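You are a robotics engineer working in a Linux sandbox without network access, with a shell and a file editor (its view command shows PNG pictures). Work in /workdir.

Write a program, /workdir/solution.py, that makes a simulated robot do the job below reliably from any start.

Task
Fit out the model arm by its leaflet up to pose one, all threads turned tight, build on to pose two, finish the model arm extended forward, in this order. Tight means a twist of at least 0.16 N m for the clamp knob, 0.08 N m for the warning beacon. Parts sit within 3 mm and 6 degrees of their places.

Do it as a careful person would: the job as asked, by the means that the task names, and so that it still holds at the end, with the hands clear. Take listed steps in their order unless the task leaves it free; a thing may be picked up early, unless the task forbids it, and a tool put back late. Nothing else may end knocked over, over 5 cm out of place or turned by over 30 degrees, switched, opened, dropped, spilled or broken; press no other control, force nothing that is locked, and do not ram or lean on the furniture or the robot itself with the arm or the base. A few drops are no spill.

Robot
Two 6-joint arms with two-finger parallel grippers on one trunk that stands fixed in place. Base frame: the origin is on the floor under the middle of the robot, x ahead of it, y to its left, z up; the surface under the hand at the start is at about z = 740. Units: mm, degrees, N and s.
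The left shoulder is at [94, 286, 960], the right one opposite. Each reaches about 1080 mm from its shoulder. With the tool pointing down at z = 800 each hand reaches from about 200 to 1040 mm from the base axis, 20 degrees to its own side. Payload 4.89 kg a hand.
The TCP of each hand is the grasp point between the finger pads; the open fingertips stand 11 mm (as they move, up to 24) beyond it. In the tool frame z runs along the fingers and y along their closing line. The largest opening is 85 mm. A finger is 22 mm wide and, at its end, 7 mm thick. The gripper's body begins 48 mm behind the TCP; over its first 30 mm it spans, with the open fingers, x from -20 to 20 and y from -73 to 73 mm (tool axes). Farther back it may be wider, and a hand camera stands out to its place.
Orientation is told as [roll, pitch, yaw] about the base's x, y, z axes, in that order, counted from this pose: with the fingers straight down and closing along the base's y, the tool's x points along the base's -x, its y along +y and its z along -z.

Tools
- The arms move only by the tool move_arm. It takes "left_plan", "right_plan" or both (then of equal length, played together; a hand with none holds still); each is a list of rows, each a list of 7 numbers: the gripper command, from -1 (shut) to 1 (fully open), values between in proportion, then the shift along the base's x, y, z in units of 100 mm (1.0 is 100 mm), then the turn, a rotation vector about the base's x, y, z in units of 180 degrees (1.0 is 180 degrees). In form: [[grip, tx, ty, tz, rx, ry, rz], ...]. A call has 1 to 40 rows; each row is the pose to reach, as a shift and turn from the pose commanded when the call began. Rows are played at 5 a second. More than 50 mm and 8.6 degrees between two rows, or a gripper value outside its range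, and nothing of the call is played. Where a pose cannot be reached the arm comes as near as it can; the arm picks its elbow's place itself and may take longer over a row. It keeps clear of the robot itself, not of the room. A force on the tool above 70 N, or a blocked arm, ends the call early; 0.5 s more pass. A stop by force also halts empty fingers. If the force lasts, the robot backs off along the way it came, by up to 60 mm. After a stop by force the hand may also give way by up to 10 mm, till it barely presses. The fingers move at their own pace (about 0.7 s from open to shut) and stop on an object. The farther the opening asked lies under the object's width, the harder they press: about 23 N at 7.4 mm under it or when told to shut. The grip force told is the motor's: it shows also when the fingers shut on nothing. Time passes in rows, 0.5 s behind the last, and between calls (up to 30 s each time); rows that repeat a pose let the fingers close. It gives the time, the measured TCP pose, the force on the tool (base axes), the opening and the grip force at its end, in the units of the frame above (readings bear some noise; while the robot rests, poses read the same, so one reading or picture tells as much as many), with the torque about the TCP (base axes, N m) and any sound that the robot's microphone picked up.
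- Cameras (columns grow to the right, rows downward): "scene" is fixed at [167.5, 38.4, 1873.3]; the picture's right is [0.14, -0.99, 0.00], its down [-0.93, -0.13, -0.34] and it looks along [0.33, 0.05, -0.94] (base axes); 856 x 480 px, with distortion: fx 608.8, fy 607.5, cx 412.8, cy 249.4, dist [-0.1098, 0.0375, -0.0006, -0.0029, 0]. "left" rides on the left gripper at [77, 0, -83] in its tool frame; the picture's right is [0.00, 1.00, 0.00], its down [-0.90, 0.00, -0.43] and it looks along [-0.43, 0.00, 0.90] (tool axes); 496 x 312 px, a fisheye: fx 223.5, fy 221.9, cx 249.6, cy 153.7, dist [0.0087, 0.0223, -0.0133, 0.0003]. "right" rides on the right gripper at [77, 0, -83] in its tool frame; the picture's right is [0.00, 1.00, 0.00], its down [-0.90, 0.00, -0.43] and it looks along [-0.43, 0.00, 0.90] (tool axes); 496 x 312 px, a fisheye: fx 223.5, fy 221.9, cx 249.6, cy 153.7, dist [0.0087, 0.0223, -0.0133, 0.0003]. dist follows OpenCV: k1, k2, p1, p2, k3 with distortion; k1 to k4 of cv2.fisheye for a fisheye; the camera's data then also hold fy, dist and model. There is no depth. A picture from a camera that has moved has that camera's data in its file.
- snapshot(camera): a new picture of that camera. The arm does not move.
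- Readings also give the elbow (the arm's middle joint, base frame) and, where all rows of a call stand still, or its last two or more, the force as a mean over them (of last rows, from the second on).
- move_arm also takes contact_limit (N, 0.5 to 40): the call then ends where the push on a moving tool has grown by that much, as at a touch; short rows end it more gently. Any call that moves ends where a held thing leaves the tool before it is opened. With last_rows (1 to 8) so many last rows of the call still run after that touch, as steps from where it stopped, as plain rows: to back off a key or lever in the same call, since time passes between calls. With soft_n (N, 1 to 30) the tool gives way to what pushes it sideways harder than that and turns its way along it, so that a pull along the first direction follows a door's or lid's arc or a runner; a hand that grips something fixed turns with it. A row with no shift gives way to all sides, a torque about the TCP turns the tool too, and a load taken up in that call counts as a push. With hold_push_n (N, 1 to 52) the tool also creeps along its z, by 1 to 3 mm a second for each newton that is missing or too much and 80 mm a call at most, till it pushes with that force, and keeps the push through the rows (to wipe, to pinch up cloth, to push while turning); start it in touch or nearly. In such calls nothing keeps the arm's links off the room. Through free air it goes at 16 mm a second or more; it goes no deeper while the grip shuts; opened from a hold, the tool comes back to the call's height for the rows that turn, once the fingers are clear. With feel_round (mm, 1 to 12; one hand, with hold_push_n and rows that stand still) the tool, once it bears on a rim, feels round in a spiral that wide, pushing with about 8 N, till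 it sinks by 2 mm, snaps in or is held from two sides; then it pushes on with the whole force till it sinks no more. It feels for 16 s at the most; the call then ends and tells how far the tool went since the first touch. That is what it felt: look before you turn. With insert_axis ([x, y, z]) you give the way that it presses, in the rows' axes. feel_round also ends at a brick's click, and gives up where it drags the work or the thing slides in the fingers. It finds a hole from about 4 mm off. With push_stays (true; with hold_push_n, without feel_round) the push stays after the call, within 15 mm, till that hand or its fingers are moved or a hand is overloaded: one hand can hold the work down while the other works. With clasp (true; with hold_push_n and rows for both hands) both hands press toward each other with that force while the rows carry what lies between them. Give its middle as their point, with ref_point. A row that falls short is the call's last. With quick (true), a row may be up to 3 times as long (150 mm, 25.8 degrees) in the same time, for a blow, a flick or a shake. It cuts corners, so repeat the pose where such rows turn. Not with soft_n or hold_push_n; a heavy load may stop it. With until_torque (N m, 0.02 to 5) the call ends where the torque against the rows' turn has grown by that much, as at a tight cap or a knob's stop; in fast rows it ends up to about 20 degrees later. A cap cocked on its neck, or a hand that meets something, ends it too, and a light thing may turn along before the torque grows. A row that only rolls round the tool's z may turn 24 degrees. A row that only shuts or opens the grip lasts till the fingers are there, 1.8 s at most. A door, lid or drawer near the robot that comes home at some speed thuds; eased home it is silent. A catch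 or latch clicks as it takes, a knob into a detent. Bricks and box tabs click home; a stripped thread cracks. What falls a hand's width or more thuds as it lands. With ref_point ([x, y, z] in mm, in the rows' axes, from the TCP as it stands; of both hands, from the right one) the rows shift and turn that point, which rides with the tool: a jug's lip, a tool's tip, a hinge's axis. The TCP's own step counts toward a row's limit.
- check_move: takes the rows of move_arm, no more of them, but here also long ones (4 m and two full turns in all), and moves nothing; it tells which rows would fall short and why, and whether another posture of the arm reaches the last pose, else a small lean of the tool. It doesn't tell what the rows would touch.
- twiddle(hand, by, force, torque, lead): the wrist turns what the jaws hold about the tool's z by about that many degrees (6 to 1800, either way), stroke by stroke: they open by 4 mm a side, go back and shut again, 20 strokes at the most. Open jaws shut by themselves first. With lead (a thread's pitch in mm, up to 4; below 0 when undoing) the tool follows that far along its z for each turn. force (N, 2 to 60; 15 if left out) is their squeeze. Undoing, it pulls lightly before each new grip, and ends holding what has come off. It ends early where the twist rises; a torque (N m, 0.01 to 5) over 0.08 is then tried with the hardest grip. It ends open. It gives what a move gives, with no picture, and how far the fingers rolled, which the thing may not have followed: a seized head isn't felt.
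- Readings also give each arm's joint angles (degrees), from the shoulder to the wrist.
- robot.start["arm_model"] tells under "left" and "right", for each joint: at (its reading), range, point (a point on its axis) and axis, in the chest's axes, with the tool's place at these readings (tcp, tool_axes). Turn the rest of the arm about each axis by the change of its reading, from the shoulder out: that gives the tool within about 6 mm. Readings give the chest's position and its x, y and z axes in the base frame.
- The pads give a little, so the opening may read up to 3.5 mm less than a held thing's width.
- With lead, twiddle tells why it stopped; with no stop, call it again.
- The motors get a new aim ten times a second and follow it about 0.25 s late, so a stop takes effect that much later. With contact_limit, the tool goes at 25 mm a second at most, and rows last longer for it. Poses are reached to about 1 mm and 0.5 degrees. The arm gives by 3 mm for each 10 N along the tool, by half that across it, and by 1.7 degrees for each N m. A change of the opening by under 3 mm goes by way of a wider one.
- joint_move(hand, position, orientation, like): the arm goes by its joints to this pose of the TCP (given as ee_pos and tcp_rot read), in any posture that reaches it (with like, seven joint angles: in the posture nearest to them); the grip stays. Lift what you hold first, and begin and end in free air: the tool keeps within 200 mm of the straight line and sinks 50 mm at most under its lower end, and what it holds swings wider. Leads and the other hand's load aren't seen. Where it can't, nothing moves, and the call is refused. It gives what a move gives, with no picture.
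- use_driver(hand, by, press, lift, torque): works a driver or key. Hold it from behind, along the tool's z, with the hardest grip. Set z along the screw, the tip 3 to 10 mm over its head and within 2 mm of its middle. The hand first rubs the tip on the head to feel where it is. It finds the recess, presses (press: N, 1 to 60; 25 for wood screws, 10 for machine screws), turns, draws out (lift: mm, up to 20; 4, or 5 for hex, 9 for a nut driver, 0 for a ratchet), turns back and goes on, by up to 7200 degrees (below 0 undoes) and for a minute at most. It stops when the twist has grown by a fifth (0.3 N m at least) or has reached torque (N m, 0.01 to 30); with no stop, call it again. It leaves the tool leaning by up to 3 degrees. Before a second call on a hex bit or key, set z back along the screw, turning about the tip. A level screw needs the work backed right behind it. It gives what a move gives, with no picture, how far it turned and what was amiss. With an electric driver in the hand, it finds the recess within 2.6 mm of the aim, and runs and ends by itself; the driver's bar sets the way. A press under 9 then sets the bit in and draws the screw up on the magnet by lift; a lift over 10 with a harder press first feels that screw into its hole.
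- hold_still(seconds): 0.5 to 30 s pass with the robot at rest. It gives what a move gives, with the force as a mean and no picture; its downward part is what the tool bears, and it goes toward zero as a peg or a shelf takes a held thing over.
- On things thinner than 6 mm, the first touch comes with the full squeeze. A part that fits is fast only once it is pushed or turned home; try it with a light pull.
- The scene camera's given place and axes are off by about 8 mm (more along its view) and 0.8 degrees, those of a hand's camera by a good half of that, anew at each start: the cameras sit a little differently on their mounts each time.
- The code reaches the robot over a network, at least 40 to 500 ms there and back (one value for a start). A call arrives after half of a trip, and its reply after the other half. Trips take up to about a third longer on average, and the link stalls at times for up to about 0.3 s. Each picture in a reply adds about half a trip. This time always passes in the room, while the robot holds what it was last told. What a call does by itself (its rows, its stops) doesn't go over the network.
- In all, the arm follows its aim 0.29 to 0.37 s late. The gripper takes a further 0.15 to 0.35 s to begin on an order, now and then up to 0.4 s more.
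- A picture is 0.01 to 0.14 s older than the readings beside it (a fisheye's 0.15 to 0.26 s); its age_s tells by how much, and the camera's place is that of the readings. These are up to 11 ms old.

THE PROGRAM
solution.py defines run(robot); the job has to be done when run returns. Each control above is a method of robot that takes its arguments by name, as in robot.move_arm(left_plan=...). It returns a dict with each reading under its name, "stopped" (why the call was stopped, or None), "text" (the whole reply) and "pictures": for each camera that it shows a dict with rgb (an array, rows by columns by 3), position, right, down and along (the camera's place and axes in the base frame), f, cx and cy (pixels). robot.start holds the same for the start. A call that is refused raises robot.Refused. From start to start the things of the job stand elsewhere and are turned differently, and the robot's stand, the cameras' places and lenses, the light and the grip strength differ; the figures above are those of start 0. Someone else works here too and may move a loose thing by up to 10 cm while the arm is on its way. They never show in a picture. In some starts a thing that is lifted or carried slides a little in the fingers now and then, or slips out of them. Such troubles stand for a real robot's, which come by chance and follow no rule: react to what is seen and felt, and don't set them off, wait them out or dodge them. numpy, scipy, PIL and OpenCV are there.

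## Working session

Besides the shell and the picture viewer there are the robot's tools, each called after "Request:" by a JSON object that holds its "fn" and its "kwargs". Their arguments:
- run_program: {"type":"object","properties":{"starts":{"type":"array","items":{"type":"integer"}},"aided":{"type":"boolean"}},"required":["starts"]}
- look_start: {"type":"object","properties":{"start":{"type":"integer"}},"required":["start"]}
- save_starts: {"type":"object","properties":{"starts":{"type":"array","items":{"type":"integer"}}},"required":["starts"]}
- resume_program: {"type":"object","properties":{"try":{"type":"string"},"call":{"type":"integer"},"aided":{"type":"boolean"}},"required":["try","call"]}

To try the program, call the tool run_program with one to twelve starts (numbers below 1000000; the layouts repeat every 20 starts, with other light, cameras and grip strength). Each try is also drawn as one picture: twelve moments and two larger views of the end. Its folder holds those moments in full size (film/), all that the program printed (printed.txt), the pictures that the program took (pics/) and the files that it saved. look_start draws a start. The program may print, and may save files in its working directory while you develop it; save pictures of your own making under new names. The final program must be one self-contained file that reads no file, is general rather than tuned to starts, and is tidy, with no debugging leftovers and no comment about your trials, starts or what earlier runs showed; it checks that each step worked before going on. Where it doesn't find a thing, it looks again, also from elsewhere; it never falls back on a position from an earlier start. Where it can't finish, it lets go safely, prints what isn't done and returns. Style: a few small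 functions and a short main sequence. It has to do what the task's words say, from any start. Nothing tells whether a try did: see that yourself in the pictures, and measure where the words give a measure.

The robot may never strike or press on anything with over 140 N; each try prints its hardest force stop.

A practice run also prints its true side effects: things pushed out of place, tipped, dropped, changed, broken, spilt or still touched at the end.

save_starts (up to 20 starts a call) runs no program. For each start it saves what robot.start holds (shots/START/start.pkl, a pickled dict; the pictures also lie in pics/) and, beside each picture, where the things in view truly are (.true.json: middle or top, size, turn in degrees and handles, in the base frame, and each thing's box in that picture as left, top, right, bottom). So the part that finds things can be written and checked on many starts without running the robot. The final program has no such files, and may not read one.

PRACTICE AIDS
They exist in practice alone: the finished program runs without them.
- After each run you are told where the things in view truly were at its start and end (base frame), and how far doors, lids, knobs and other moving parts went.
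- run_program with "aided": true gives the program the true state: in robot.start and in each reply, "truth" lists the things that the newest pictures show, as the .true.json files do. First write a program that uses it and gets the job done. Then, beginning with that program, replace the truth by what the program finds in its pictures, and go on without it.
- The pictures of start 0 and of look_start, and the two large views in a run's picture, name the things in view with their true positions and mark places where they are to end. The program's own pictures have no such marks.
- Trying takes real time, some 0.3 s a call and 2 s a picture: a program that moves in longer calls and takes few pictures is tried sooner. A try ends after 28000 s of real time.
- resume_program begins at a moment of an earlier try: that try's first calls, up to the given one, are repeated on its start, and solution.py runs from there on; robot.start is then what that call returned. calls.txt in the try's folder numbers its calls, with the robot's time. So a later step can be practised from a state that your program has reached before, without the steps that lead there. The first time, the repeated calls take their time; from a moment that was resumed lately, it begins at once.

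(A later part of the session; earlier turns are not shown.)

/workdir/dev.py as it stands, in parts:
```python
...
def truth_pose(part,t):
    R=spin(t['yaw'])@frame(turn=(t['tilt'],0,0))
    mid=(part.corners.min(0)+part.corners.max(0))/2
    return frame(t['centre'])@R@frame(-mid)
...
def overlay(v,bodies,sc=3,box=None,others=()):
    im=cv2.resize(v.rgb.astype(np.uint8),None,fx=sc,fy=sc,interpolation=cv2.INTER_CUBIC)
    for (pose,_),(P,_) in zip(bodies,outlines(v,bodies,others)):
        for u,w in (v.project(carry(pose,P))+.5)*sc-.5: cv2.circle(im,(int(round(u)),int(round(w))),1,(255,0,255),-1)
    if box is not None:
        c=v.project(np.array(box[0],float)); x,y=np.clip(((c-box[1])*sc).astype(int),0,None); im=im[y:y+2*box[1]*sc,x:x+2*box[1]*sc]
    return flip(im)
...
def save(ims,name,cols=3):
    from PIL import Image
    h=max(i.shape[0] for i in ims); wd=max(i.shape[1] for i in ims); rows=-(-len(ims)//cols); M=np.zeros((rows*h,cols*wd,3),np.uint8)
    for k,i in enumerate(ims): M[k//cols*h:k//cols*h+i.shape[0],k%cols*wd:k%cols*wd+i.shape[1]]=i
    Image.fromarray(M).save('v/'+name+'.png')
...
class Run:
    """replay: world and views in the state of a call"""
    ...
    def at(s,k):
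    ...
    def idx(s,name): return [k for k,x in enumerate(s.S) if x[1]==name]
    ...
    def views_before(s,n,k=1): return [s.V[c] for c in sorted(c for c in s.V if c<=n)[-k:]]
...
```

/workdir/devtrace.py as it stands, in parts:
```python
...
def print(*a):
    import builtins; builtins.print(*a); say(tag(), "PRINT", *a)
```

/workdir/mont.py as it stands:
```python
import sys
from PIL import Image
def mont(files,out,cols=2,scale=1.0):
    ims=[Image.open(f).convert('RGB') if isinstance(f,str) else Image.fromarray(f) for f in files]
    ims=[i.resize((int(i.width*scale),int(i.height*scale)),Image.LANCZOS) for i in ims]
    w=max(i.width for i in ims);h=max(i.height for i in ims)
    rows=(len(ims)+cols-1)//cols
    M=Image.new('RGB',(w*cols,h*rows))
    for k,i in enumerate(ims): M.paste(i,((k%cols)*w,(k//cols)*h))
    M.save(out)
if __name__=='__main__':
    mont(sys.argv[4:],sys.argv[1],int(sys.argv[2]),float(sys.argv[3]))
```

```bash
cd /workdir; cat src/d_tfit.py; cat dev.py devlog.py devtrace.py last.sh mk.sh
```

```text
# ---------------------------------------------------------------- measuring by edges

def outlines(view, bodies, others, pixels=2.5, keep=None):
    """For each body, points on its edges that the view shows and their directions, in the body's frame."""
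    samples = []
    for pose, solids in bodies:
        eye = carry(np.linalg.inv(pose), [view.eye])[0]
        edges = [solid.outline(eye, pixels * np.linalg.norm(solid.middle - eye) / view.camera.focal[0])
                 for solid in solids if solid.colour]
        points, directions = (np.concatenate(lists) for lists in zip(*edges))
        placed = carry(pose, points)
        shown = view.pick_out(view.camera.lit, placed) & ~hidden([*bodies, *others, *view.gripper], view.eye, placed)
        shown &= keep(placed) if keep else True
        samples.append((points[shown], directions[shown]))
    return samples


def edge_normals(view, pose, points, directions):
    """The pixels of edge points, and the unit vectors across the edges in the picture."""
    pixels = view.project(carry(pose, points))
    along = unit(view.project(carry(pose, points + 0.1 * directions)) - pixels)
    return pixels, along[..., ::-1] * (-1, 1)


def edge_strength(view, pixels, normals, steps):
    """How much the colour changes across the edges, at that many pixels beside them."""
    def colour(across, along):
        at = pixels[:, None] + across[:, None] * normals[:, None] + along * normals[:, None, ::-1] * (-1, 1)
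        return cv2.remap(view.rgb, at.astype(np.float32), None, cv2.INTER_CUBIC)
    return np.linalg.norm(sum(colour(steps + 0.75, k) - colour(steps - 0.75, k) for k in (-0.7, 0, 0.7)) / 3, axis=2)


def find_edges(view, pixels, normals, reach):
    """The nearest strong edge across each pixel, and how far it may be trusted."""
    steps = np.arange(-reach - 0.25, reach + 0.3, 0.25)
    strength = edge_strength(view, pixels, normals, steps)
    before, here, after = strength[:, :-2], strength[:, 1:-1], strength[:, 2:]
    nearness = np.exp(-(steps[1:-1] / reach) ** 2)
    merit = np.where((here >= before) & (here > after), np.minimum(here, 80) * nearness, 0)
    best = np.arange(len(pixels)), merit.argmax(1)
    between = (before - after)[best] / np.minimum((before - 2 * here + after)[best], -1e-6)
    trust = np.clip((here[best] - 7) / 25, 0, 1) * (merit[best] > 0)
    return pixels + (steps[1:-1][best[1]] + 0.125 * between.clip(-1, 1))[:, None] * normals, trust


def fit(views, place, spread, others=(), reaches=(4, 3, 2, 1.5, 1.5), stand=lambda x, view: view.pose, start=None,
        keep=None):
    """The numbers x, each expected within its spread of 0, that lay the edges of place(x) on those in the views.

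    Also gives the share of the edges that were found there.
    """
    x = np.zeros(len(spread)) if start is None else np.array(start, float)
    prior = 2.0 / np.square(spread)
    for reach in reaches:
        bodies, seen = place(x), []
        for view in views:
            view = view.moved(stand(x, view))
            for index, (points, directions) in enumerate(outlines(view, bodies, others, keep=keep)):
                if len(points):
                    pixels, normals = edge_normals(view, bodies[index][0], points, directions)
                    seen.append((view, index, points, normals, *find_edges(view, pixels, normals, reach)))
        if not seen:
            return x, 0.0

        def misses(x):
            placed = place(x)
            return np.concatenate([((view.project(carry(placed[index][0], points), stand(x, view)) - found)
                                    * normals).sum(1) for view, index, points, normals, found, _ in seen])

        trust, miss = np.concatenate([entry[-1] for entry in seen]), misses(x)
        slopes = np.transpose([(misses(x + step) - miss) / 0.01 for step in 0.01 * np.eye(len(x))])
        change = np.zeros(len(x))
        for _ in range(10):
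            weighted = slopes.T * trust / (1 + ((miss + slopes @ change) / (0.25 * reach)) ** 2)
            change = -np.linalg.solve(weighted @ slopes + np.diag(prior), weighted @ miss + prior * x)
        x = x + change
    return x, np.mean((trust > 0) & (abs(miss + slopes @ change) < 1))


def edge_scores(views, bodies, motions, others=(), beside=(0,)):
    """For each small motion of the bodies, how strong their edges show there or some pixels beside, from 0 to 1."""
    total, count = np.zeros(len(motions)), 10
    for view in views:
        for (pose, _), (points, directions) in zip(bodies, outlines(view, bodies, others, pixels=4)):
            for chunk in np.array_split(np.arange(len(motions)), len(motions) // 40 + 1) if len(points) else ():
                pixels, normals = edge_normals(view, motions[chunk] @ pose, points, directions)
                strength = edge_strength(view, pixels.reshape(-1, 2), normals.reshape(-1, 2), np.array(beside))
                total[chunk] += np.tanh(strength.max(1) / 30).reshape(len(chunk), -1).sum(1)
            count += len(points)
    return total / count


def best_edges(views, solids, poses, shifts, others=()):
    """Of the poses, each with each shift, the one where the solids' edges show best: its score and it."""
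    scores = np.array([edge_scores(views, [(pose, solids)], shifted(np.eye(4), shifts), others) for pose in poses])
    which, shift = np.unravel_index(scores.argmax(), scores.shape)
    return scores.max(), shifted(poses[which], shifts[shift])


def calibrate(world, views, reaches):
    """Fit the base, its joints, the cameras' mounts and the offset between the arms to the views."""
    cameras = list(dict.fromkeys(view.camera for view in views))

    def base(x):
        return frame(x[:3]) @ world.base @ spin(x[3])

    def angles(x):
        return {name: angle + change for (name, angle), change in zip(world.angles.items(), x[4:8])}

    def mounting(x, camera):
        index = cameras.index(camera)
        return x[11 + 6 * index:17 + 6 * index], x[8:11] * index

    spread = [15, 15, 3, 5, 3, 3, 3, 3] + [0.7] * 3 + [3, 3, 7, 0.4, 0.4, 0.4] * 2
    x, share = fit(views, lambda x: world.model(base(x), **angles(x)), spread, reaches=reaches,
                   stand=lambda x, view: view.camera.pose(view.told, *mounting(x, view.camera)),
                   start=np.r_[np.zeros(8), cameras[1].shift, cameras[0].mount, cameras[1].mount])
    world.base, world.angles = base(x), angles(x)
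    for camera in cameras:
        camera.mount, camera.shift = mounting(x, camera)
    return share


def nudged(part, pose, shift=(0, 0, 0), turn=(0, 0, 0)):
    """The part's pose, shifted and turned about its centre along the outer axes."""
    centre = carry(pose, [part.centre])[0]
    return frame(centre + shift, turn) @ frame(-centre) @ pose


def shows(views, part, pose, others):
    """How well the colours agree with the part being there."""
    return match(views, [(pose, part.solids)], np.zeros((1, 3)), others)[0]


def square_turn(view, pose, height):
    """How far a small square at that height on the axis of the pose is turned, by the directions of its edges."""
    steps = np.arange(-10, 10.1, 0.25)
    points = grid(steps, steps, [height])
    pixels = view.project(carry(pose, points)).reshape(len(steps), -1, 2).astype(np.float32)
    along_x, along_y = np.gradient(cv2.GaussianBlur(cv2.remap(view.rgb, pixels, None, cv2.INTER_CUBIC)[..., 1], (0, 0), 1.2))
    slopes = (along_x + 1j * along_y).ravel()[np.hypot(*points.T[:2]) < 9.5]
    return np.angle((abs(slopes) ** 2 * np.exp(4j * np.angle(slopes))).sum(), deg=True) / 4


def search_loose(world, part, view):
    """Correct the pose of a loose part that is known to some 10 mm."""
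    others = world.model()
    pose = best_match([view], lambda pose: [(pose, part.solids)], [part.pose], 12, others)[1]
    yaws = range(-45, 45, 5) if not part.round or abs(pose[2, 2]) < 0.9 else [0]
    poses = [nudged(part, pose, turn=(0, 0, yaw)) for yaw in yaws]
    part.pose = best_edges([view], part.solids, poses, grid(range(-5, 6), range(-5, 6), [0]), others)[1]


def measure_loose(world, part, views):
    """Measure a loose part that is known to 2 mm; tells whether the last of the views shows it."""
    others, pose = world.model(), part.pose
    floor = world.floor(carry(pose, [part.centre])[0])

    def placed(x):
        return part.resting(nudged(part, pose, (*x[:2], 0), (0, 0, x[3])) @ frame(turn=(0, x[4], 0)), floor + x[2])

    lying = abs(pose[2, 2]) < 0.9
    spread = (2, 2, 0.5, 25 if lying or not part.round else 1e-3, 5 if part.dropped and lying else 1e-3)
    x, share = fit(views, lambda x: [(placed(x), part.solids)], spread, others, reaches=(5, 4, 3, 2, 1.5, 1.5))
    part.pose = placed(x)
    if part.round and part.folds and part.pose[2, 2] > 0.9:
        view = max(views, key=lambda view: (view.eye - part.pose[:3, 3])[2] / np.linalg.norm(view.eye - part.pose[:3, 3]) ** 2)
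        part.pose = part.pose @ spin(square_turn(view, part.pose, part.corners[:, 2].max()))
    return share > 0.4 and shows(views[-1:], part, part.pose, others) > 0.64


def measure_held(part, grip, view):
    """Where a held part is in the tool frame now: it may have slid or turned between the pads."""
    def held(x):
        return [(view.tool @ nudged(part, grip, x[:3], (0, x[3], 0)), part.solids)]

    def merits(x, slides=np.zeros((1, 3))):
        return edge_scores([view], held(x), shifted(np.eye(4), slides @ view.tool[:3, :3].T), beside=(-0.6, 0.6))

    steps, turns = np.arange(-8, 8.1, 0.8), np.arange(-15, 16, 3)
    slides = grid(steps, [0], steps)
    table = np.array([merits((0, 0, 0, turn), slides) - 0.003 * abs(turn) for turn in turns])
    turn, slide = np.unravel_index((table - 0.004 * np.linalg.norm(slides, axis=1)).argmax(), table.shape)
    stayed = fit([view], held, (0.7, 0.3, 0.7, 0.7), reaches=(3, 2, 1.5, 1.5))[0]
    slid = fit([view], held, (4, 0.3, 4, 6), reaches=(2, 1.5, 1.5), start=[*slides[slide], turns[turn]])[0]
    return np.linalg.inv(view.tool) @ held(slid if merits(slid) > merits(stayed) + 0.13 else stayed)[0][0]


def measure_joints(world, views):
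    """Measure the model's joint angles, each of which may be up to 20 degrees from where it is thought to be."""
    changes = np.arange(-20, 20.1, 0.5)
    for joint in JOINTS:
        poses = np.array([world.links(**{joint: world.angles[joint] + change})[joint] for change in changes])
        scores = edge_scores(views, world.model(beyond=joint), poses @ np.linalg.inv(world.links()[joint]), world.model())
        world.angles[joint] += changes[np.argmax(scores - 0.006 * abs(changes))]

    def angles(x):
        return {name: angle + change for (name, angle), change in zip(world.angles.items(), x)}

    x, share = fit(views, lambda x: world.model(frame(x[4:]) @ world.base, **angles(x)), [3] * 4 + [1] * 3)
    world.angles = angles(x)
    return share


def measure_seat(world, part, views):
    """The part's seat as these views show it, by the edges near it alone."""
    def state(x):
        return dict(base=frame(x[4:]) @ world.base, **{name: angle + change for (name, angle), change in zip(world.angles.items(), x)})

    middle = world.seat(part)[:3, 3]
    x = fit(views, lambda x: world.model(**state(x)), (1, 1, 1, 3, 1.5, 1.5, 1.5), reaches=(4, 3, 2, 1.5, 1.5, 1.2),
            keep=lambda points: np.linalg.norm(points - middle, axis=1) < (80 if part.link == "base" else 50))[0]
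    return world.links(**state(x))[part.link] @ part.seat


def measure_seated(world, part, views):
    """How far the part stands off its seat; None if it isn't there."""
    seat = world.seat(part)
    others = [body for body in world.model() if body[1] is not part.solids]
    pose = best_edges(views, part.solids, [seat], np.outer(np.arange(-3, part.depth + 4), seat[:3, 2]), others)[1]
    x, share = fit(views, lambda x: [(pose @ frame(x), part.solids)], (0.7, 0.7, 3), others)
    pose = pose @ frame(x)
    return (pose - seat)[:3, 3] @ seat[:3, 2] if share > 0.4 and shows(views, part, pose, others) > 0.5 else None
from final import *
import pickle, json, glob, time
from mont import mont
np.set_printoptions(precision=2,suppress=True,linewidth=170)
def truth_pose(part,t):
    R=spin(t['yaw'])@frame(turn=(t['tilt'],0,0))
    mid=(part.corners.min(0)+part.corners.max(0))/2
    return frame(t['centre'])@R@frame(-mid)
def truth_world(things,w=None):
    w=w or World(740.0); knobs=['rear clamp knob','front clamp knob']
    for t in things:
        n=t['name']
        if n=='clamp knob': n=knobs.pop(0)
        if n in w.parts: w.parts[n].pose=truth_pose(w.parts[n],t)
        if n in('model arm shoulder','model arm turret'): w.base=frame((*t['pivot'][:2],740))
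    return w
def start_truth(s):
    T={}
    for c in ('left','right','scene'):
        for t in json.load(open(f'shots/{s}/pics/000_{c}.true.json'))['things']: T[t['name'],tuple(t['centre'])]=t
    return list(T.values())
PAL=np.array([(60,0,60),(120,170,130),(0,0,0),(230,230,230),(255,0,0),(255,140,0),(255,255,0),(0,200,0),(0,0,255),(160,0,255)],np.uint8)
def load(run,start=""):
    import zlib
    return pickle.loads(zlib.decompress(open(glob.glob(f'runs/{run:03d}_start{start if start!="" else "*"}')[0]+'/log.z','rb').read()))
def flip(im): return np.ascontiguousarray(im[::-1,::-1]).astype(np.uint8)
def views_from(L):
    st=L[0][2]; cams={h:Camera(st['pictures'][h]) for h in('left','right')}; last=st; V=[]
    for i,(n,k,o) in enumerate(L[1:]):
        if n=='snapshot':
            if k['camera']!='scene':
                v=View(o['pictures'][k['camera']],cams[k['camera']],min(85,last[k['camera']+'_finger_gap'])); v.side=k['camera']; v.call=i+1; v.truth=o.get('truth'); v.last=last; V.append(v)
        elif 'left_ee_pos' in o: last=o
    return V,cams
def overlay(v,bodies,sc=3,box=None,others=()):
    im=cv2.resize(v.rgb.astype(np.uint8),None,fx=sc,fy=sc,interpolation=cv2.INTER_CUBIC)
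    for (pose,_),(P,_) in zip(bodies,outlines(v,bodies,others)):
        for u,w in (v.project(carry(pose,P))+.5)*sc-.5: cv2.circle(im,(int(round(u)),int(round(w))),1,(255,0,255),-1)
    if box is not None:
        c=v.project(np.array(box[0],float)); x,y=np.clip(((c-box[1])*sc).astype(int),0,None); im=im[y:y+2*box[1]*sc,x:x+2*box[1]*sc]
    return flip(im)
class FakeRobot:
    def __init__(s,start): s.start=start
def rpy_of(T): return Rotation.from_matrix(T[:3,:3]*[-1,1,-1]).as_euler('xyz',degrees=True).round()
ORDER=["rear clamp knob","front clamp knob","red motor","stop button","warning beacon",("waist",0),"yellow motor","white encoder",("shoulder",60),"green motor","orange encoder",("elbow",60),"blue motor",("wrist",-30),"force sensor","model hand"]
def setup(run,start):
    """views with the run's own calibration"""
    import re
    L=load(run,start); V,cams=views_from(L); w=World(740.0)
    line=[l for l in open(f'runs/{run:03d}_start{start}/out.txt') if ' calibrate ' in l][-1]
    A=[np.array(re.split(r'[ ,]+',m.strip()),float) for m in re.findall(r'\[([-0-9., ]+)\]',line)]
    w.base=frame(A[0]); w.angles=dict(zip(w.angles,A[1])); cams['left'].mount=A[2]; cams['right'].mount=A[3]; cams['right'].shift=A[4]
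    for v in V[:8]: v.colours
    return L,{v.call:v for v in V},cams,w
def tpose(v,w,name):
    p=w.parts[name]; t=[t for t in v.truth if t['name'] in name][0]; return truth_pose(p,t)
def save(ims,name,cols=3):
    from PIL import Image
    h=max(i.shape[0] for i in ims); wd=max(i.shape[1] for i in ims); rows=-(-len(ims)//cols); M=np.zeros((rows*h,cols*wd,3),np.uint8)
    for k,i in enumerate(ims): M[k//cols*h:k//cols*h+i.shape[0],k%cols*wd:k%cols*wd+i.shape[1]]=i
    Image.fromarray(M).save('v/'+name+'.png')
def states(run,start):
    import zlib
    return pickle.loads(zlib.decompress(open(f'runs/{run:03d}_start{start}/states.z','rb').read()))
class Run:
    """replay: world and views in the state of a call"""
    def __init__(s,run,start):
        s.L=load(run,start); V,s.cams=views_from(s.L); s.V={v.call:v for v in V}; s.S=states(run,start)
    def at(s,k):
        n,name,st=s.S[k]; w=World(740.0); w.base=st['base'].copy(); w.angles=dict(st['angles'])
        ap=[x[2]['apart'] for x in s.S[:k+1] if 'apart' in x[2]]
        w.apart=ap[-1].astype(np.float32)
        for nm,d in st['parts'].items():
            for a,b in d.items(): setattr(w.parts[nm],a,copy.deepcopy(b))
        for h,d in st['hands'].items():
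            for a,b in d['cam'].items(): setattr(s.cams[h],a,b)
        return w,st
    def idx(s,name): return [k for k,x in enumerate(s.S) if x[1]==name]
    def view_after(s,n): return s.V[min(c for c in s.V if c>n)]
    def views_before(s,n,k=1): return [s.V[c] for c in sorted(c for c in s.V if c<=n)[-k:]]
def hands_at(R,k,call=None):
    w,s=R.at(k); n=call or R.S[k][0]; H=[]
    last=[o for _,_,o in R.L[:n+1] if 'left_ee_pos' in o][-1]
    for side in('left','right'):
        h=Hand(FakeRobot(R.L[0][2]),side,w); d=s['hands'][side]; h.camera=R.cams[side]; h.reading=last
        for a in d:
            if a not in('cam','held'): setattr(h,a,d[a])
        h.held=w.parts[d['held']] if d['held'] else None; H.append(h)
    return w,H,H[s['cur']=='right']


# ======== development wrapper
import pickle, time, traceback
np.set_printoptions(precision=2, suppress=True, linewidth=170)
OUT = open("out.txt", "w")
LOG = []
STATES = []
def say(*a): OUT.write(" ".join(map(str, a)) + "\n"); OUT.flush()
class Logger:
    def __init__(s, robot):
        s.r = robot; s.start = robot.start; s.Refused = robot.Refused; s.n = 0; s.time = robot.start.get("time_s", 0); s.truth = robot.start.get("truth")
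        LOG.append(("start", {}, robot.start))
    def __getattr__(s, name):
        f = getattr(s.r, name)
        def g(**k):
            s.n += 1
            o = f(**k); LOG.append((name, k, o)); s.time = o.get("time_s", s.time); s.truth = o.get("truth", s.truth)
            return o
        return g
def dump():
    import zlib
    open("log.z", "wb").write(zlib.compress(pickle.dumps(LOG), 1))
    open("states.z", "wb").write(zlib.compress(pickle.dumps(STATES), 1))

# ---- tracing
import functools as _ft, os
RB = [None]
BENCH = [None]
SEAT = [None]
def _short(o, h):
    extra = " ".join(l for l in o["text"].split("\n") if not l.startswith(("left_", "right_", "chest", "time_s", "left joints", "right joints")))
    return f"F {np.array(o[h+'_wrist_force'])} gap {o[h+'_finger_gap']} " + extra.split("; the commanded")[0]
def tag(): return f"{RB[0].n:4d} {RB[0].time:4.0f}"
def true_of(name, near=None):
    c = [t for t in (RB[0].truth or []) if t["name"] in name]
    if near is not None: c.sort(key=lambda t: np.linalg.norm(t["centre"] - near))
    return c[0] if c else None
def versus(part, pose):
    c = carry(pose, [part.centre])[0]; t = true_of(part.name, c)
    return "" if t is None else f"err {(c - t['centre']).round(1)} y{t['yaw']:.0f} t{t['tilt']}"
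def slid(p, g, v):
    c = carry(v.tool @ g, [p.centre])[0]; t = true_of(p.name, c)
    if t is None: return ""
    d = (t["centre"] - c) @ v.tool[:3, :3]; dt = t["tilt"] - np.degrees(np.arccos(np.clip((v.tool @ g)[2, 2], -1, 1)))
    return f"SLID {d.round(1)} {dt:.0f}" if np.hypot(d[0], d[2]) > 2.6 or abs(dt) > 2.5 else ""
def trace(name, after, owner=None):
    f = getattr(owner, name) if owner else globals()[name]
    def g(*a, **k):
        r = f(*a, **k)
        try: s = after(r, *a, **k)
        except Exception as e: s = "trace failed " + repr(e)
        if s is not None: say(tag(), name, s)
        return r
    setattr(owner, name, g) if owner else globals().__setitem__(name, g)
def rpy_of(T): return Rotation.from_matrix(T[:3,:3]*[-1,1,-1]).as_euler('xyz',degrees=True).round()
def true_angles():
    d = {t["name"].split()[-1]: t["now"] for t in (RB[0].truth or []) if "now" in t and "model" in t["name"]}
    return np.array([d.get("turret", np.nan) - 30] + [d.get(j, np.nan) for j in ("shoulder", "elbow", "wrist")])
def _call(r, h, tool, **k):
    o = h.reading
    if r or "heard" in o["text"] or "reach" in o["text"] or tool == "twiddle" or k.get("contact_limit") in (4.5, 6.5, 8, 13, 22) and h.held:
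        ht = ""
        if h.held is not None and SEAT[0] is not None: ht = "rel " + str((np.linalg.inv(SEAT[0]) @ h.pose @ h.grip)[:3, 3].round(1))
        return f"{h.side[0]} {k.get('contact_limit', '' if tool == 'move_arm' else tool)} {ht} {_short(o, h.side)}"
def _seat(r, w, p, v):
    SEAT[0] = r
    return f"{len(v)} d {(np.linalg.inv(w.seat(p)) @ r)[:3,3].round(1)} {angle_between(w.seat(p), r):.1f}"
def state():
    b = BENCH[0]; w = b.world
    return copy.deepcopy(dict(base=w.base, angles=w.angles, apart=w.apart.astype(np.float16), cur=b.hand.side, parts={n: {k: v for k, v in vars(p).items() if k in ("pose", "fitted", "dropped", "perched", "not_at")} for n, p in w.parts.items()},
        hands={h.side: dict(cam={k: getattr(h.camera, k) for k in ("mount", "shift", "white")}, held=h.held and h.held.name, **{k: getattr(h, k) for k in ("bias", "opening", "grip", "goal", "aim", "allowance")}) for h in b.hands}))
def mark(name, owner=None):
    f = getattr(owner, name) if owner else globals()[name]
    def g(*a, **k):
        s = state()
        if STATES: s.pop("apart")
        STATES.append((RB[0].n, name, s)); return f(*a, **k)
    setattr(owner, name, g) if owner else globals().__setitem__(name, g)
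trace("call", _call, Hand)
trace("calibrate", lambda r, w, v, *a: None if len(v) < 10 else f"{r:.2f} {w.base[:3,3]} {np.array(list(w.angles.values()))} {[c.mount for c in dict.fromkeys(x.camera for x in v)]} {v[7].camera.shift}")
trace("spot_parts", lambda r, w, v: " ".join(f"{p.name[:3]}:" + ("None" if p.pose is None else "%d,%d,t%d" % (*p.pose[:2,3].round(), np.degrees(np.arccos(np.clip(p.pose[2,2],-1,1))))) for p in w.loose()))
trace("take", lambda r, h, p, g, *v: f"== {p.name} {h.side} {rpy_of(h.pose)} gap {h.gap}")
trace("choose_hold", lambda r, H, j, a: f"== {j} {a} " + ("None" if r is None else f"{r[0].side} {r[1][:3,2]} {r[1][:3,3]}"))
trace("measure_loose", lambda r, w, p, v: f"{r} yaw {np.degrees(np.arctan2(p.pose[1,1],p.pose[0,1])):.0f} {versus(p, p.pose)}")
trace("measure_held", lambda r, p, g, v, *a: f"{rpy_of(v.tool)} d {(carry(r,[p.centre])-carry(g,[p.centre]))[0].round(1)} {turn_between(g, r)[1]:.1f} {versus(p, v.tool@r)} {slid(p, g, v)}")
trace("measure_joints", lambda r, w, v, *a: f"{r:.2f} {np.array(list(w.angles.values())).round(1)} true {true_angles()}")
trace("measure_seat", _seat)
trace("measure_seated", lambda r, w, p, v: f"{p.name} {r if r is None else round(r,2)} {versus(p, w.seat(p))}")
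for _n in ("fit_part", "turn_joint", "take", "sight_seat", "check_held", "measure_seated", "measure_joints", "measure_loose", "search_loose", "spot_parts", "free_hand"): mark(_n) if _n != "spot_parts" else None
_init = Bench.__init__
def _bench_init(s, robot):
    _init(s, robot); BENCH[0] = s
Bench.__init__ = _bench_init
_run = run
def run(robot):
    RB[0] = Logger(robot)
    try: _run(RB[0])
    except Exception: say(tag(), traceback.format_exc()[-900:]); print("CRASH", traceback.format_exc()[-120:])
    finally: say(tag(), "end cpu", time.process_time()); dump()
def print(*a):
    import builtins; builtins.print(*a); say(tag(), "PRINT", *a)
# usage: sh last.sh RUN START
cat runs/0$1_start$2/out.txt | sed 's/; the commanded pose.*//; s/the force on the tool changed by as much as was asked/HIT/; s/stops so far: [0-9]*, the hardest at [0-9]* N//; s/stopped in row \([0-9]*\) ([a-z]* hand): /r\1 /; s/  */ /g; s/\[ /[/g; s/ \]/]/g; s/ call / /; s/measure_//; s/stopped: the twist at the wrist rose to the torque asked for/TIGHT/; s/; trying again//; s/fingers rolled/rolled/; s/\.\([] ]\)/\1/g'
./build.sh; cat final.py devlog.py devtrace.py > solution.py; python3 -c "import ast;ast.parse(open('solution.py').read())"
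```

```bash
cd /workdir; ls runs runs/018*; sh last.sh 018 7 | tail -150
```

```text
runs:
002_start1
003_start0
004_start0
005_start0
006_start0
007_start0
008_start0
009_start0
010_start0
011_start0
012_start0
013_start0
014_start0
015_start0
016_start0
016_start1
016_start2
016_start3
017_start0
017_start1
017_start2
017_start4
017_start5
017_start6
018_start0
018_start1
018_start10
018_start11
018_start12
018_start13
018_start14
018_start3
018_start5
018_start7
018_start8
018_start9

runs/018_start0:
calls.txt
film
film.png
log.z
out.txt
pics
printed.txt
solution.py
states.z

runs/018_start1:
calls.txt
film
film.png
log.z
out.txt
pics
printed.txt
solution.py
states.z

runs/018_start10:
calls.txt
film
film.png
log.z
out.txt
pics
printed.txt
solution.py
states.z

runs/018_start11:
calls.txt
film
film.png
log.z
out.txt
pics
printed.txt
solution.py
states.z

runs/018_start12:
calls.txt
film
film.png
log.z
out.txt
pics
printed.txt
solution.py
states.z

runs/018_start13:
calls.txt
film
film.png
log.z
out.txt
pics
printed.txt
solution.py
states.z

runs/018_start14:
calls.txt
film
film.png
log.z
out.txt
pics
printed.txt
solution.py
states.z

runs/018_start3:
calls.txt
film
film.png
log.z
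out.txt
pics
printed.txt
solution.py
states.z

runs/018_start5:
calls.txt
film
film.png
log.z
out.txt
pics
printed.txt
solution.py
states.z

runs/018_start7:
calls.txt
film
film.png
log.z
out.txt
pics
printed.txt
solution.py
states.z

runs/018_start8:
calls.txt
film
film.png
log.z
out.txt
pics
printed.txt
solution.py
states.z

runs/018_start9:
calls.txt
film
film.png
log.z
out.txt
pics
printed.txt
solution.py
states.zcat: runs/0018_start7/out.txt: No such file or directory
```

```bash
cd /workdir; sh last.sh 18 7 | grep -n "" | tail -95 | cut -c1-260; cat runs/018_start7/printed.txt | tail -20
```

```text
79: 388 851 choose_hold == shoulder 60 left [0.85 -0.4 -0.34] [-10.22 2.44 67.1]
80: 403 888 joints 0.89 [0.1 58.4 -0 -0.4] true [0 58.3 0.1 0]
81: 407 899 loose True yaw -112 err [-1.6 1.1 -0] y-112 t90
82: 412 908 loose True yaw -112 err [-1.6 1 0.2] y-112 t90
83: 414 912 take == green motor right [-0 -15 -22] gap 28.3
84: 421 921 seat 2 d [-0.3 0.5 -0] 0.3
85: 425 926 held [-33 -13 8] d [-0.2 0.2 0.2] -0.3 err [-1 1.1 0.3] y-90 t90 
86: 427 932 r 6.5 rel [0.3 -0.2 5.4] F [-1.4 -1.5 -4] gap 28.3 
87: 428 935 r 8 rel [0.2 -0.4 0.6] F [-1.8 0.1 -1.4] gap 28.3 heard: snap r9 HIT
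88: 436 946 joints 0.91 [-0 58.4 -0.2 0.1] true [0 58.3 0.1 0.1]
89: 436 946 seated green motor 0.47 err [-1.3 1.1 0.2] y-90 t90
90: 439 952 loose True yaw 90 err [-1 1.4 0.3] y-113 t0
91: 444 962 loose True yaw 90 err [-0.9 1.5 0.2] y-113 t0
92: 446 966 take == orange encoder right [0 40 0] gap 26.0
93: 453 976 seat 2 d [-0.2 -0.1 -0.1] 0.2
94: 457 981 held [-25 -47 19] d [-0.2 0.2 0] 0.0 err [-0.4 0.8 -0.1] y-90 t90 
95: 459 987 r 6.5 rel [-0.1 0.1 2.7] F [-0.8 0.1 -0.2] gap 26.0 
96: 460 990 r 8 rel [0.2 0.2 0] F [-3.1 -0.2 0.4] gap 26.0 heard: snap
97: 468 1001 joints 0.89 [0 58.7 -0.4 0.3] true [0 58.4 0.2 0.1]
98: 468 1001 seated orange encoder 0.41 err [-0.5 0.9 -0.1] y-90 t90
99: 468 1001 choose_hold == elbow 60 right [0.82 -0.57 -0] [8.73 4.39 55]
100: 482 1034 joints 0.91 [-0.5 59.4 57.9 0.3] true [-0.5 59.2 58.4 0.2]
101: 485 1039 loose True yaw -81 err [-0.5 1 0] y-81 t90
102: 490 1049 loose True yaw -81 err [-0.5 1.2 0] y-81 t90
103: 492 1053 take == blue motor right [-0 -20 8] gap 20.0
104: 494 1056 r rel [-9.1 -64.9 136] F [0.3 0.3 -0.1] gap 0.0 r1 the held thing left the tool
105: 494 1056 PRINT Trying again: the right hand was held up: r1 the held thing left the tool
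106: 500 1064 joints 0.84 [-0.4 59.2 58.2 0.1] true [-0.5 59.2 58.4 0.2]
107: 500 1064 seated blue motor None err [203.6 -34.9 87.1] y-127 t90
108: 527 1105 spot_parts blu:617,-180,t90 for:550,-212,t0 mod:818,-373,t0
109: 531 1118 loose True yaw -63 err [-0.7 0.9 0.4] y-127 t90
110: 536 1128 loose True yaw -63 err [-0.8 1.1 0.1] y-127 t90
111: 538 1132 take == blue motor right [0 -19 27] gap 20.2
112: 545 1141 seat 2 d [-0.6 0.3 -0.3] 0.1
113: 549 1146 held [29 -17 -9] d [-0.2 0.1 0.1] -0.0 err [-0.4 0.8 -0.1] y90 t90 
114: 551 1153 r 6.5 rel [0.3 -0 5.3] F [-0.1 -1 -2.5] gap 20.2 
115: 552 1155 r 8 rel [0.7 -0.2 -0.6] F [-4.4 -3.6 -3.2] gap 20.2 heard: snap
116: 560 1166 joints 0.88 [-0 59.2 58.1 -0] true [0 59.1 58.3 0.3]
117: 560 1166 seated blue motor 0.03 err [-1.2 1 0.1] y90 t90
118: 560 1166 choose_hold == wrist -30 right [0.7 -0.7 -0.17] [9.29 5.71 33.42]
119: 573 1195 joints 0.88 [-0.1 59.8 58.7 -33.6] true [0 59.6 59 -33.3]
120: 576 1200 loose True yaw 157 err [-0.6 0.6 0.2] y156 t0
121: 581 1210 loose True yaw 157 err [-0.6 0.7 0.3] y156 t0
122: 583 1214 take == force sensor right [1 -40 -24] gap 35.9
123: 585 1220 r rel [54.5 50.5 19.1] F [0 0.4 -0.3] gap 2.1 heard: thud
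124: 588 1223 r rel [53.2 51.9 19.1] F [-1.5 0.4 0.9] gap 0.0 r1 the held thing left the tool
125: 588 1223 PRINT Trying again: the right hand was held up: r1 the held thing left the tool
126: 594 1232 joints 0.85 [-0.1 59.7 58.9 -34.9] true [0 59.6 59 -33.3]
127: 594 1232 seated force sensor None err [25.4 76.7 87.4] y-35 t151
128: 621 1273 spot_parts for:807,-338,t180 mod:824,-376,t0
129: 625 1286 loose True yaw 105 err [-4.2 3 0.1] y-35 t151
130: 630 1299 loose False yaw 105 err [-4.2 2.9 0.1] y-35 t151
131: 632 1302 PRINT Trying again: the force sensor was not between the fingers.
132: 659 1343 spot_parts for:805,-339,t180 mod:822,-378,t0
133: 663 1356 loose True yaw 105 err [-4.1 3.1 0.1] y-35 t151
134: 668 1369 loose False yaw 105 err [-4.2 3 -0.2] y-35 t151
135: 670 1372 PRINT Trying again: the force sensor was not between the fingers.
136: 697 1413 spot_parts for:806,-340,t180 mod:823,-377,t0
137: 701 1426 loose True yaw 105 err [-4.2 3.1 0.1] y-35 t151
138: 706 1439 loose False yaw 105 err [-4.3 3 0.2] y-35 t151
139: 708 1442 PRINT Trying again: the force sensor was not between the fingers.
140: 735 1483 spot_parts for:805,-339,t180 mod:822,-377,t0
141: 739 1496 loose True yaw 120 err [-5.8 4.4 0.1] y-35 t151
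142: 745 1510 loose False yaw 120 err [-5.9 4.4 0.1] y-35 t151
143: 747 1514 PRINT Trying again: the force sensor was not between the fingers.
144: 774 1555 spot_parts for:805,-340,t180 mod:825,-377,t0
145: 778 1568 loose True yaw 105 err [-5.8 4.3 0.1] y-35 t151
146: 783 1580 loose False yaw 105 err [-5.7 4.4 0.1] y-35 t151
147: 785 1584 PRINT Trying again: the force sensor was not between the fingers.
148: 812 1624 spot_parts for:805,-338,t180 mod:825,-376,t0
149: 816 1638 loose True yaw 105 err [-4.3 3.2 0.1] y-35 t151
150: 821 1650 loose False yaw 105 err [-4.3 3.2 0.4] y-35 t151
151: 823 1653 PRINT Trying again: the force sensor was not between the fingers.
152: 850 1694 spot_parts for:806,-338,t180 mod:824,-374,t0
153: 854 1707 loose True yaw 105 err [-5.9 4.3 0.1] y-35 t151
154: 859 1720 loose False yaw 105 err [-5.9 4.4 0.3] y-35 t151
155: 861 1723 PRINT Trying again: the force sensor was not between the fingers.
156: 888 1764 spot_parts for:805,-339,t180 mod:823,-376,t0
157: 892 1777 loose True yaw 105 err [-4.4 3.2 0.1] y-35 t151
158: 897 1790 loose False yaw 105 err [-4.4 3.2 -0] y-35 t151
159: 899 1793 PRINT Trying again: the force sensor was not between the fingers.
160: 926 1834 spot_parts for:805,-339,t180 mod:823,-378,t0
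161: 930 1847 loose True yaw 105 err [-4.3 3.2 0.1] y-35 t151
162: 935 1860 loose False yaw 105 err [-4.5 3.2 0.1] y-35 t151
163: 937 1864 PRINT Trying again: the force sensor was not between the fingers.
164: 964 1904 spot_parts for:805,-339,t180 mod:819,-376,t0
165: 968 1918 loose True yaw 120 err [-5.5 4.1 0.1] y-35 t151
166: 973 1930 loose False yaw 120 err [-5.2 4 -0.2] y-35 t151
167: 975 1934 PRINT Trying again: the force sensor was not between the fingers.
168:1002 1975 spot_parts for:806,-339,t180 mod:823,-376,t0
169:1006 1988 loose True yaw 105 err [-5.8 4.2 0.1] y-35 t151
170:1011 2001 loose False yaw 105 err [-5.9 4.2 0.1] y-35 t151
171:1013 2004 PRINT Trying again: the force sensor was not between the fingers.
172:1013 2004 PRINT Giving up: one step does not work out Not done: ['force sensor', 'model hand']
173:1014 2008 end cpu 100.603696209
Trying again: the right hand was held up: stopped in row 1 (right hand): the held thing left the tool; the commanded pose is now the measured one.
Trying again: the right hand was held up: stopped in row 1 (right hand): the held thing left the tool; the commanded pose is now the measured one.
Trying again: the force sensor was not between the fingers.
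Trying again: the force sensor was not between the fingers.
Trying again: the force sensor was not between the fingers.
Trying again: the force sensor was not between the fingers.
Trying again: the force sensor was not between the fingers.
Trying again: the force sensor was not between the fingers.
Trying again: the force sensor was not between the fingers.
Trying again: the force sensor was not between the fingers.
Trying again: the force sensor was not between the fingers.
Trying again: the force sensor was not between the fingers.
Trying again: the force sensor was not between the fingers.
Giving up: one step does not work out. Not done: ['force sensor', 'model hand']
```

```bash
cd /workdir; cat > t.py <<'E'
from dev import *
R=Run(18,7)
ks=R.idx('measure_loose')
ims=[]
for k in ks:
    n=R.S[k][0]
    if n in(625,630):
        w,st=R.at(k); p=w.parts['force sensor']; v=R.views_before(n)[0]
        t=[t for t in v.truth if t['name']=='force sensor'][0]; print(t)
        ims.append(overlay(v,[],sc=5,box=(t['centre'],50)))
        ims.append(overlay(v,[(p.pose,p.solids)],sc=5,box=(t['centre'],50)))
        ims.append(overlay(v,[(truth_pose(p,t),p.solids)],sc=5,box=(t['centre'],50)))
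save(ims,'a')
E
python3 t.py
```

```text
{'name': 'force sensor', 'centre': [808.0, -340.0, 752.0], 'size': [36.0, 36.0, 24.0], 'yaw': -35.0, 'tilt': 151, 'foot_top_z': [733.0, 772.0]}
{'name': 'force sensor', 'centre': [808.0, -340.0, 752.0], 'size': [36.0, 36.0, 24.0], 'yaw': -35.0, 'tilt': 151, 'foot_top_z': [733.0, 772.0]}
```

View /workdir/v/a.png

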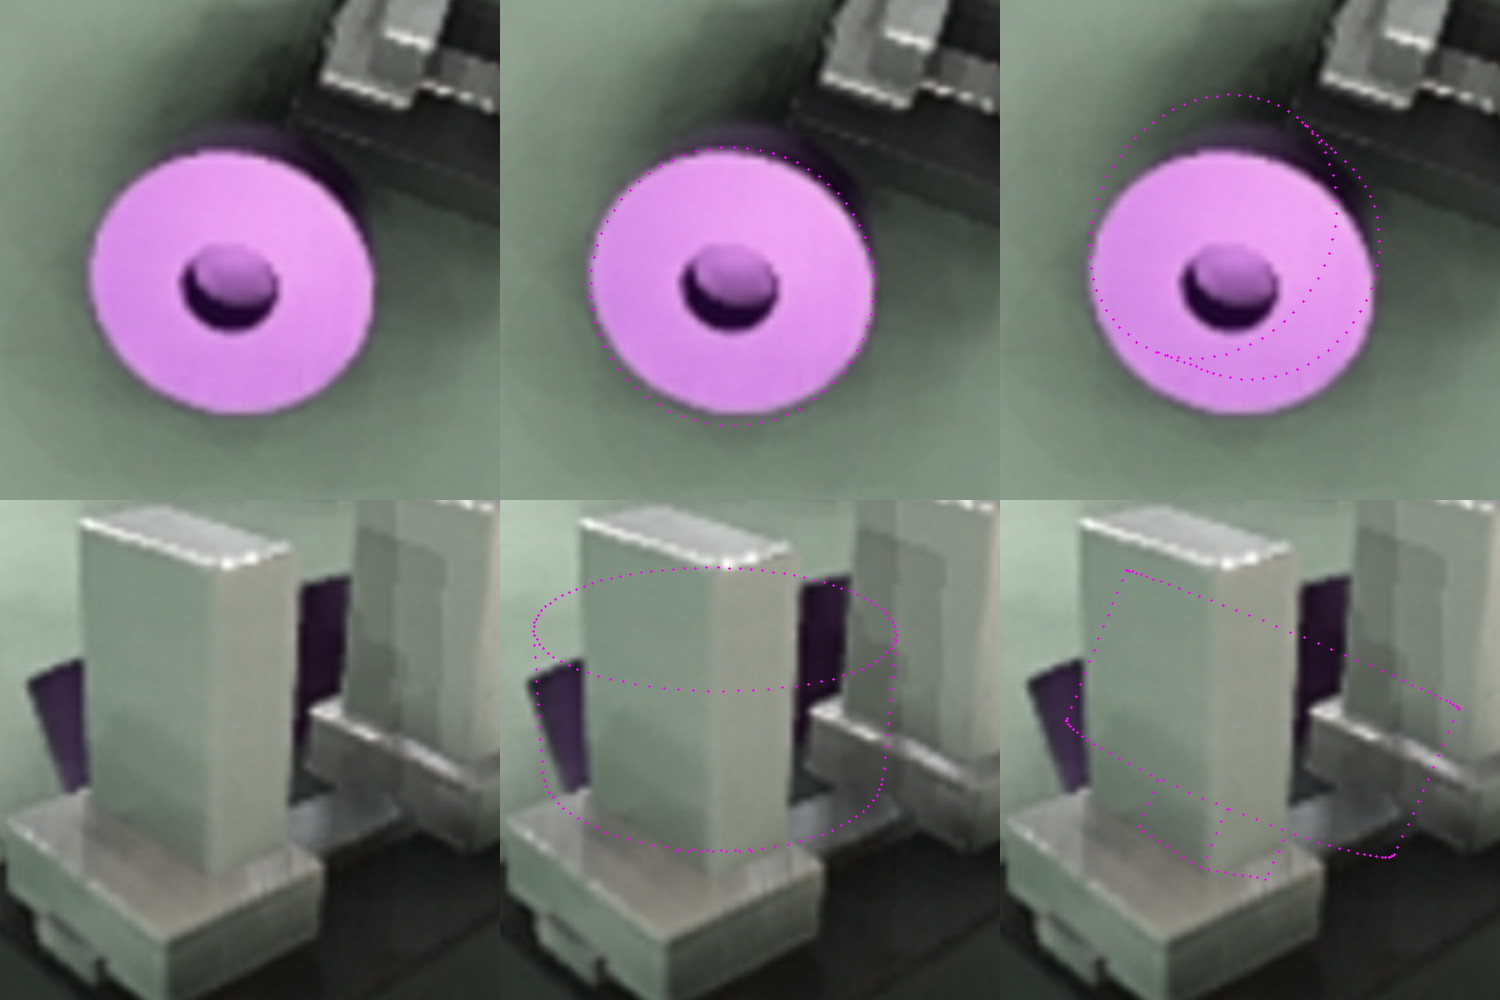

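```bash
cd /workdir; sh last.sh 18 5 | grep -B6 -A6 "between" | cut -c1-240; sh last.sh 18 1 | tail -52 | head -40 | cut -c1-200
```

```text
 156 376 l twiddle rel [0.4 0.1 -0.7] F [-0.1 -0.5 0.4] gap 41.3 rolled: 115.0 strokes: 2
 158 394 l twiddle rel [-0.1 0.4 -0.9] F [0.3 -0.8 -1.1] gap 41.3 rolled: 9.0 strokes: 2 TIGHT
 166 406 joints 0.78 [-30.2 1 -0.1 0.2] true [-30 0 0 -0]
 166 406 seated front clamp knob 0.44 err [-0.6 -0.9 0.3] y30 t0
 169 411 loose True yaw 160 err [-0.9 -1.6 0.1] y-20 t0
 175 425 loose False yaw 160 err [-21.9 -59.6 0.1] y-21 t0
 177 428 PRINT Trying again: the red motor was not between the fingers.
 205 471 spot_parts red:439,459,t0 sto:552,-150,t0 war:661,338,t0 yel:506,171,t90 whi:653,-252,t0 gre:502,36,t90 ora:364,-147,t0 blu:550,106,t90 for:514,-342,t0 mod:667,-170,t0
 209 483 loose True yaw 159 err [-0.5 -1.2 0.1] y-21 t0
 214 495 loose True yaw 159 err [-0.5 -1.5 0.2] y-21 t0
 216 498 take == red motor left [-0 -15 -111] gap 34.7
 223 507 seat 2 d [0.1 0.1 0.3] 0.0
 227 512 held [-0 -15 -90] d [-0 0 -0.2] -0.6 err [-0.4 -1.2 0.9] y0 t0 
 929 2054 take == force sensor right [0 -40 -2] gap 36.1
 936 2066 seat 2 d [0.1 -2.3 0.5] 0.7
 940 2071 held [-0 45 -90] d [0.2 0.4 0.1] -0.3 err [-0.3 -1.2 -0.5] y87 t85 
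 942 2078 r 4.5 rel [0 -0.1 3.7] F [0 0.5 -1.1] gap 36.1 
 943 2080 r 8 rel [0.2 -0.3 -2.4] F [0 -0.2 -0.3] gap 36.1 
 944 2082 r 13 rel [0.2 -0.3 -2.3] F [-0.1 1.1 -0.9] gap 36.1 
 945 2084 r 22 rel [0.1 0.7 -6.3] F [-0.5 -0.9 0.7] gap 36.1 
 947 2089 r 8 rel [-0.2 0.4 -0.9] F [0.7 -0.3 0.3] gap 36.1 
 948 2090 PRINT Trying again: the force sensor does not click home.
 952 2099 held [0 -39 0] d [-0.1 0.4 -0.3] 0.5 err [-0.7 -0.1 0.8] y180 t0 
 954 2106 r 3 rel [-234.9 -74.1 -189.8] F [0.1 1 -0.1] gap 36.1 r9 HIT
 959 2114 loose True yaw -179 err [-0 0.2 0.2] y180 t0
 964 2125 loose True yaw -179 err [-0.1 0.4 0.1] y180 t0
 966 2130 take == force sensor right [0 -40 1] gap 35.9
 973 2141 seat 2 d [0.2 -3.1 1.3] 1.6
 977 2147 held [0 43 -90] d [0.2 0.3 0.1] -0.1 err [-0.5 -1.2 -0.1] y85 t83 
 979 2154 r 4.5 rel [-0.2 -0.1 4.6] F [-0.2 0.1 -0.7] gap 35.9 
 980 2156 r 8 rel [0.4 0.2 -3.3] F [0.6 -0.1 -0.5] gap 35.9 
 981 2158 r 13 rel [-0.6 0 -3.6] F [0.1 -0.4 -0.4] gap 35.9 
 982 2160 r 22 rel [-0.4 0.1 -3.8] F [-0.2 0.2 -0.2] gap 35.9 
 984 2165 r 8 rel [-0.1 0.6 1.9] F [-0.4 0.1 0.6] gap 35.9 
 985 2166 PRINT Trying again: the force sensor does not click home.
 989 2174 held [-0 -40 0] d [-0.1 0.5 -0.2] 0.5 err [-0.6 -0.3 0.8] y179 t0 
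 991 2182 r 3 rel [-235.6 -65.5 -193.1] F [0.8 1.2 0.9] gap 35.9 r7 HIT
 996 2189 loose True yaw -180 err [0.3 0.3 0.3] y179 t0
1001 2201 loose True yaw -180 err [0.2 0.4 0.4] y179 t0
1003 2205 take == force sensor right [0 -40 1] gap 35.9
1010 2217 seat 2 d [0 -2.4 1.7] 1.7
1014 2223 held [0 43 -90] d [0.3 0.4 0.2] -0.2 err [0 -0.7 0.2] y76 t82 
1016 2229 r 4.5 rel [0.2 -0.7 3.8] F [0.3 0 -0.6] gap 35.9 
1017 2232 r 8 rel [0.1 0.1 -2.9] F [0.1 -0.1 0.3] gap 35.9 
1018 2233 r 13 rel [-0.1 0.2 -2.8] F [0.4 0.2 -0.2] gap 35.9 
1019 2235 r 22 rel [0 0.2 -5.1] F [0.1 0.7 -0.7] gap 35.9 
1021 2240 r 8 rel [0.6 -0.2 0.7] F [-0.5 0.7 -0.4] gap 35.9 
1022 2242 PRINT Trying again: the force sensor does not click home.
1026 2250 held [0 -39 0] d [-0.2 0.3 -0] 0.4 err [-0.9 -0.1 0.3] y178 t0 
1028 2257 r 3 rel [-235 -65.8 -193.8] F [0.9 -0.5 0.6] gap 35.9 r9 HIT
1033 2265 loose True yaw 178 err [-0.4 0 0.3] y178 t0
1038 2276 loose True yaw 178 err [-0.4 0.3 0.2] y178 t0
1040 2281 take == force sensor right [-0 -40 -2] gap 36.0
```

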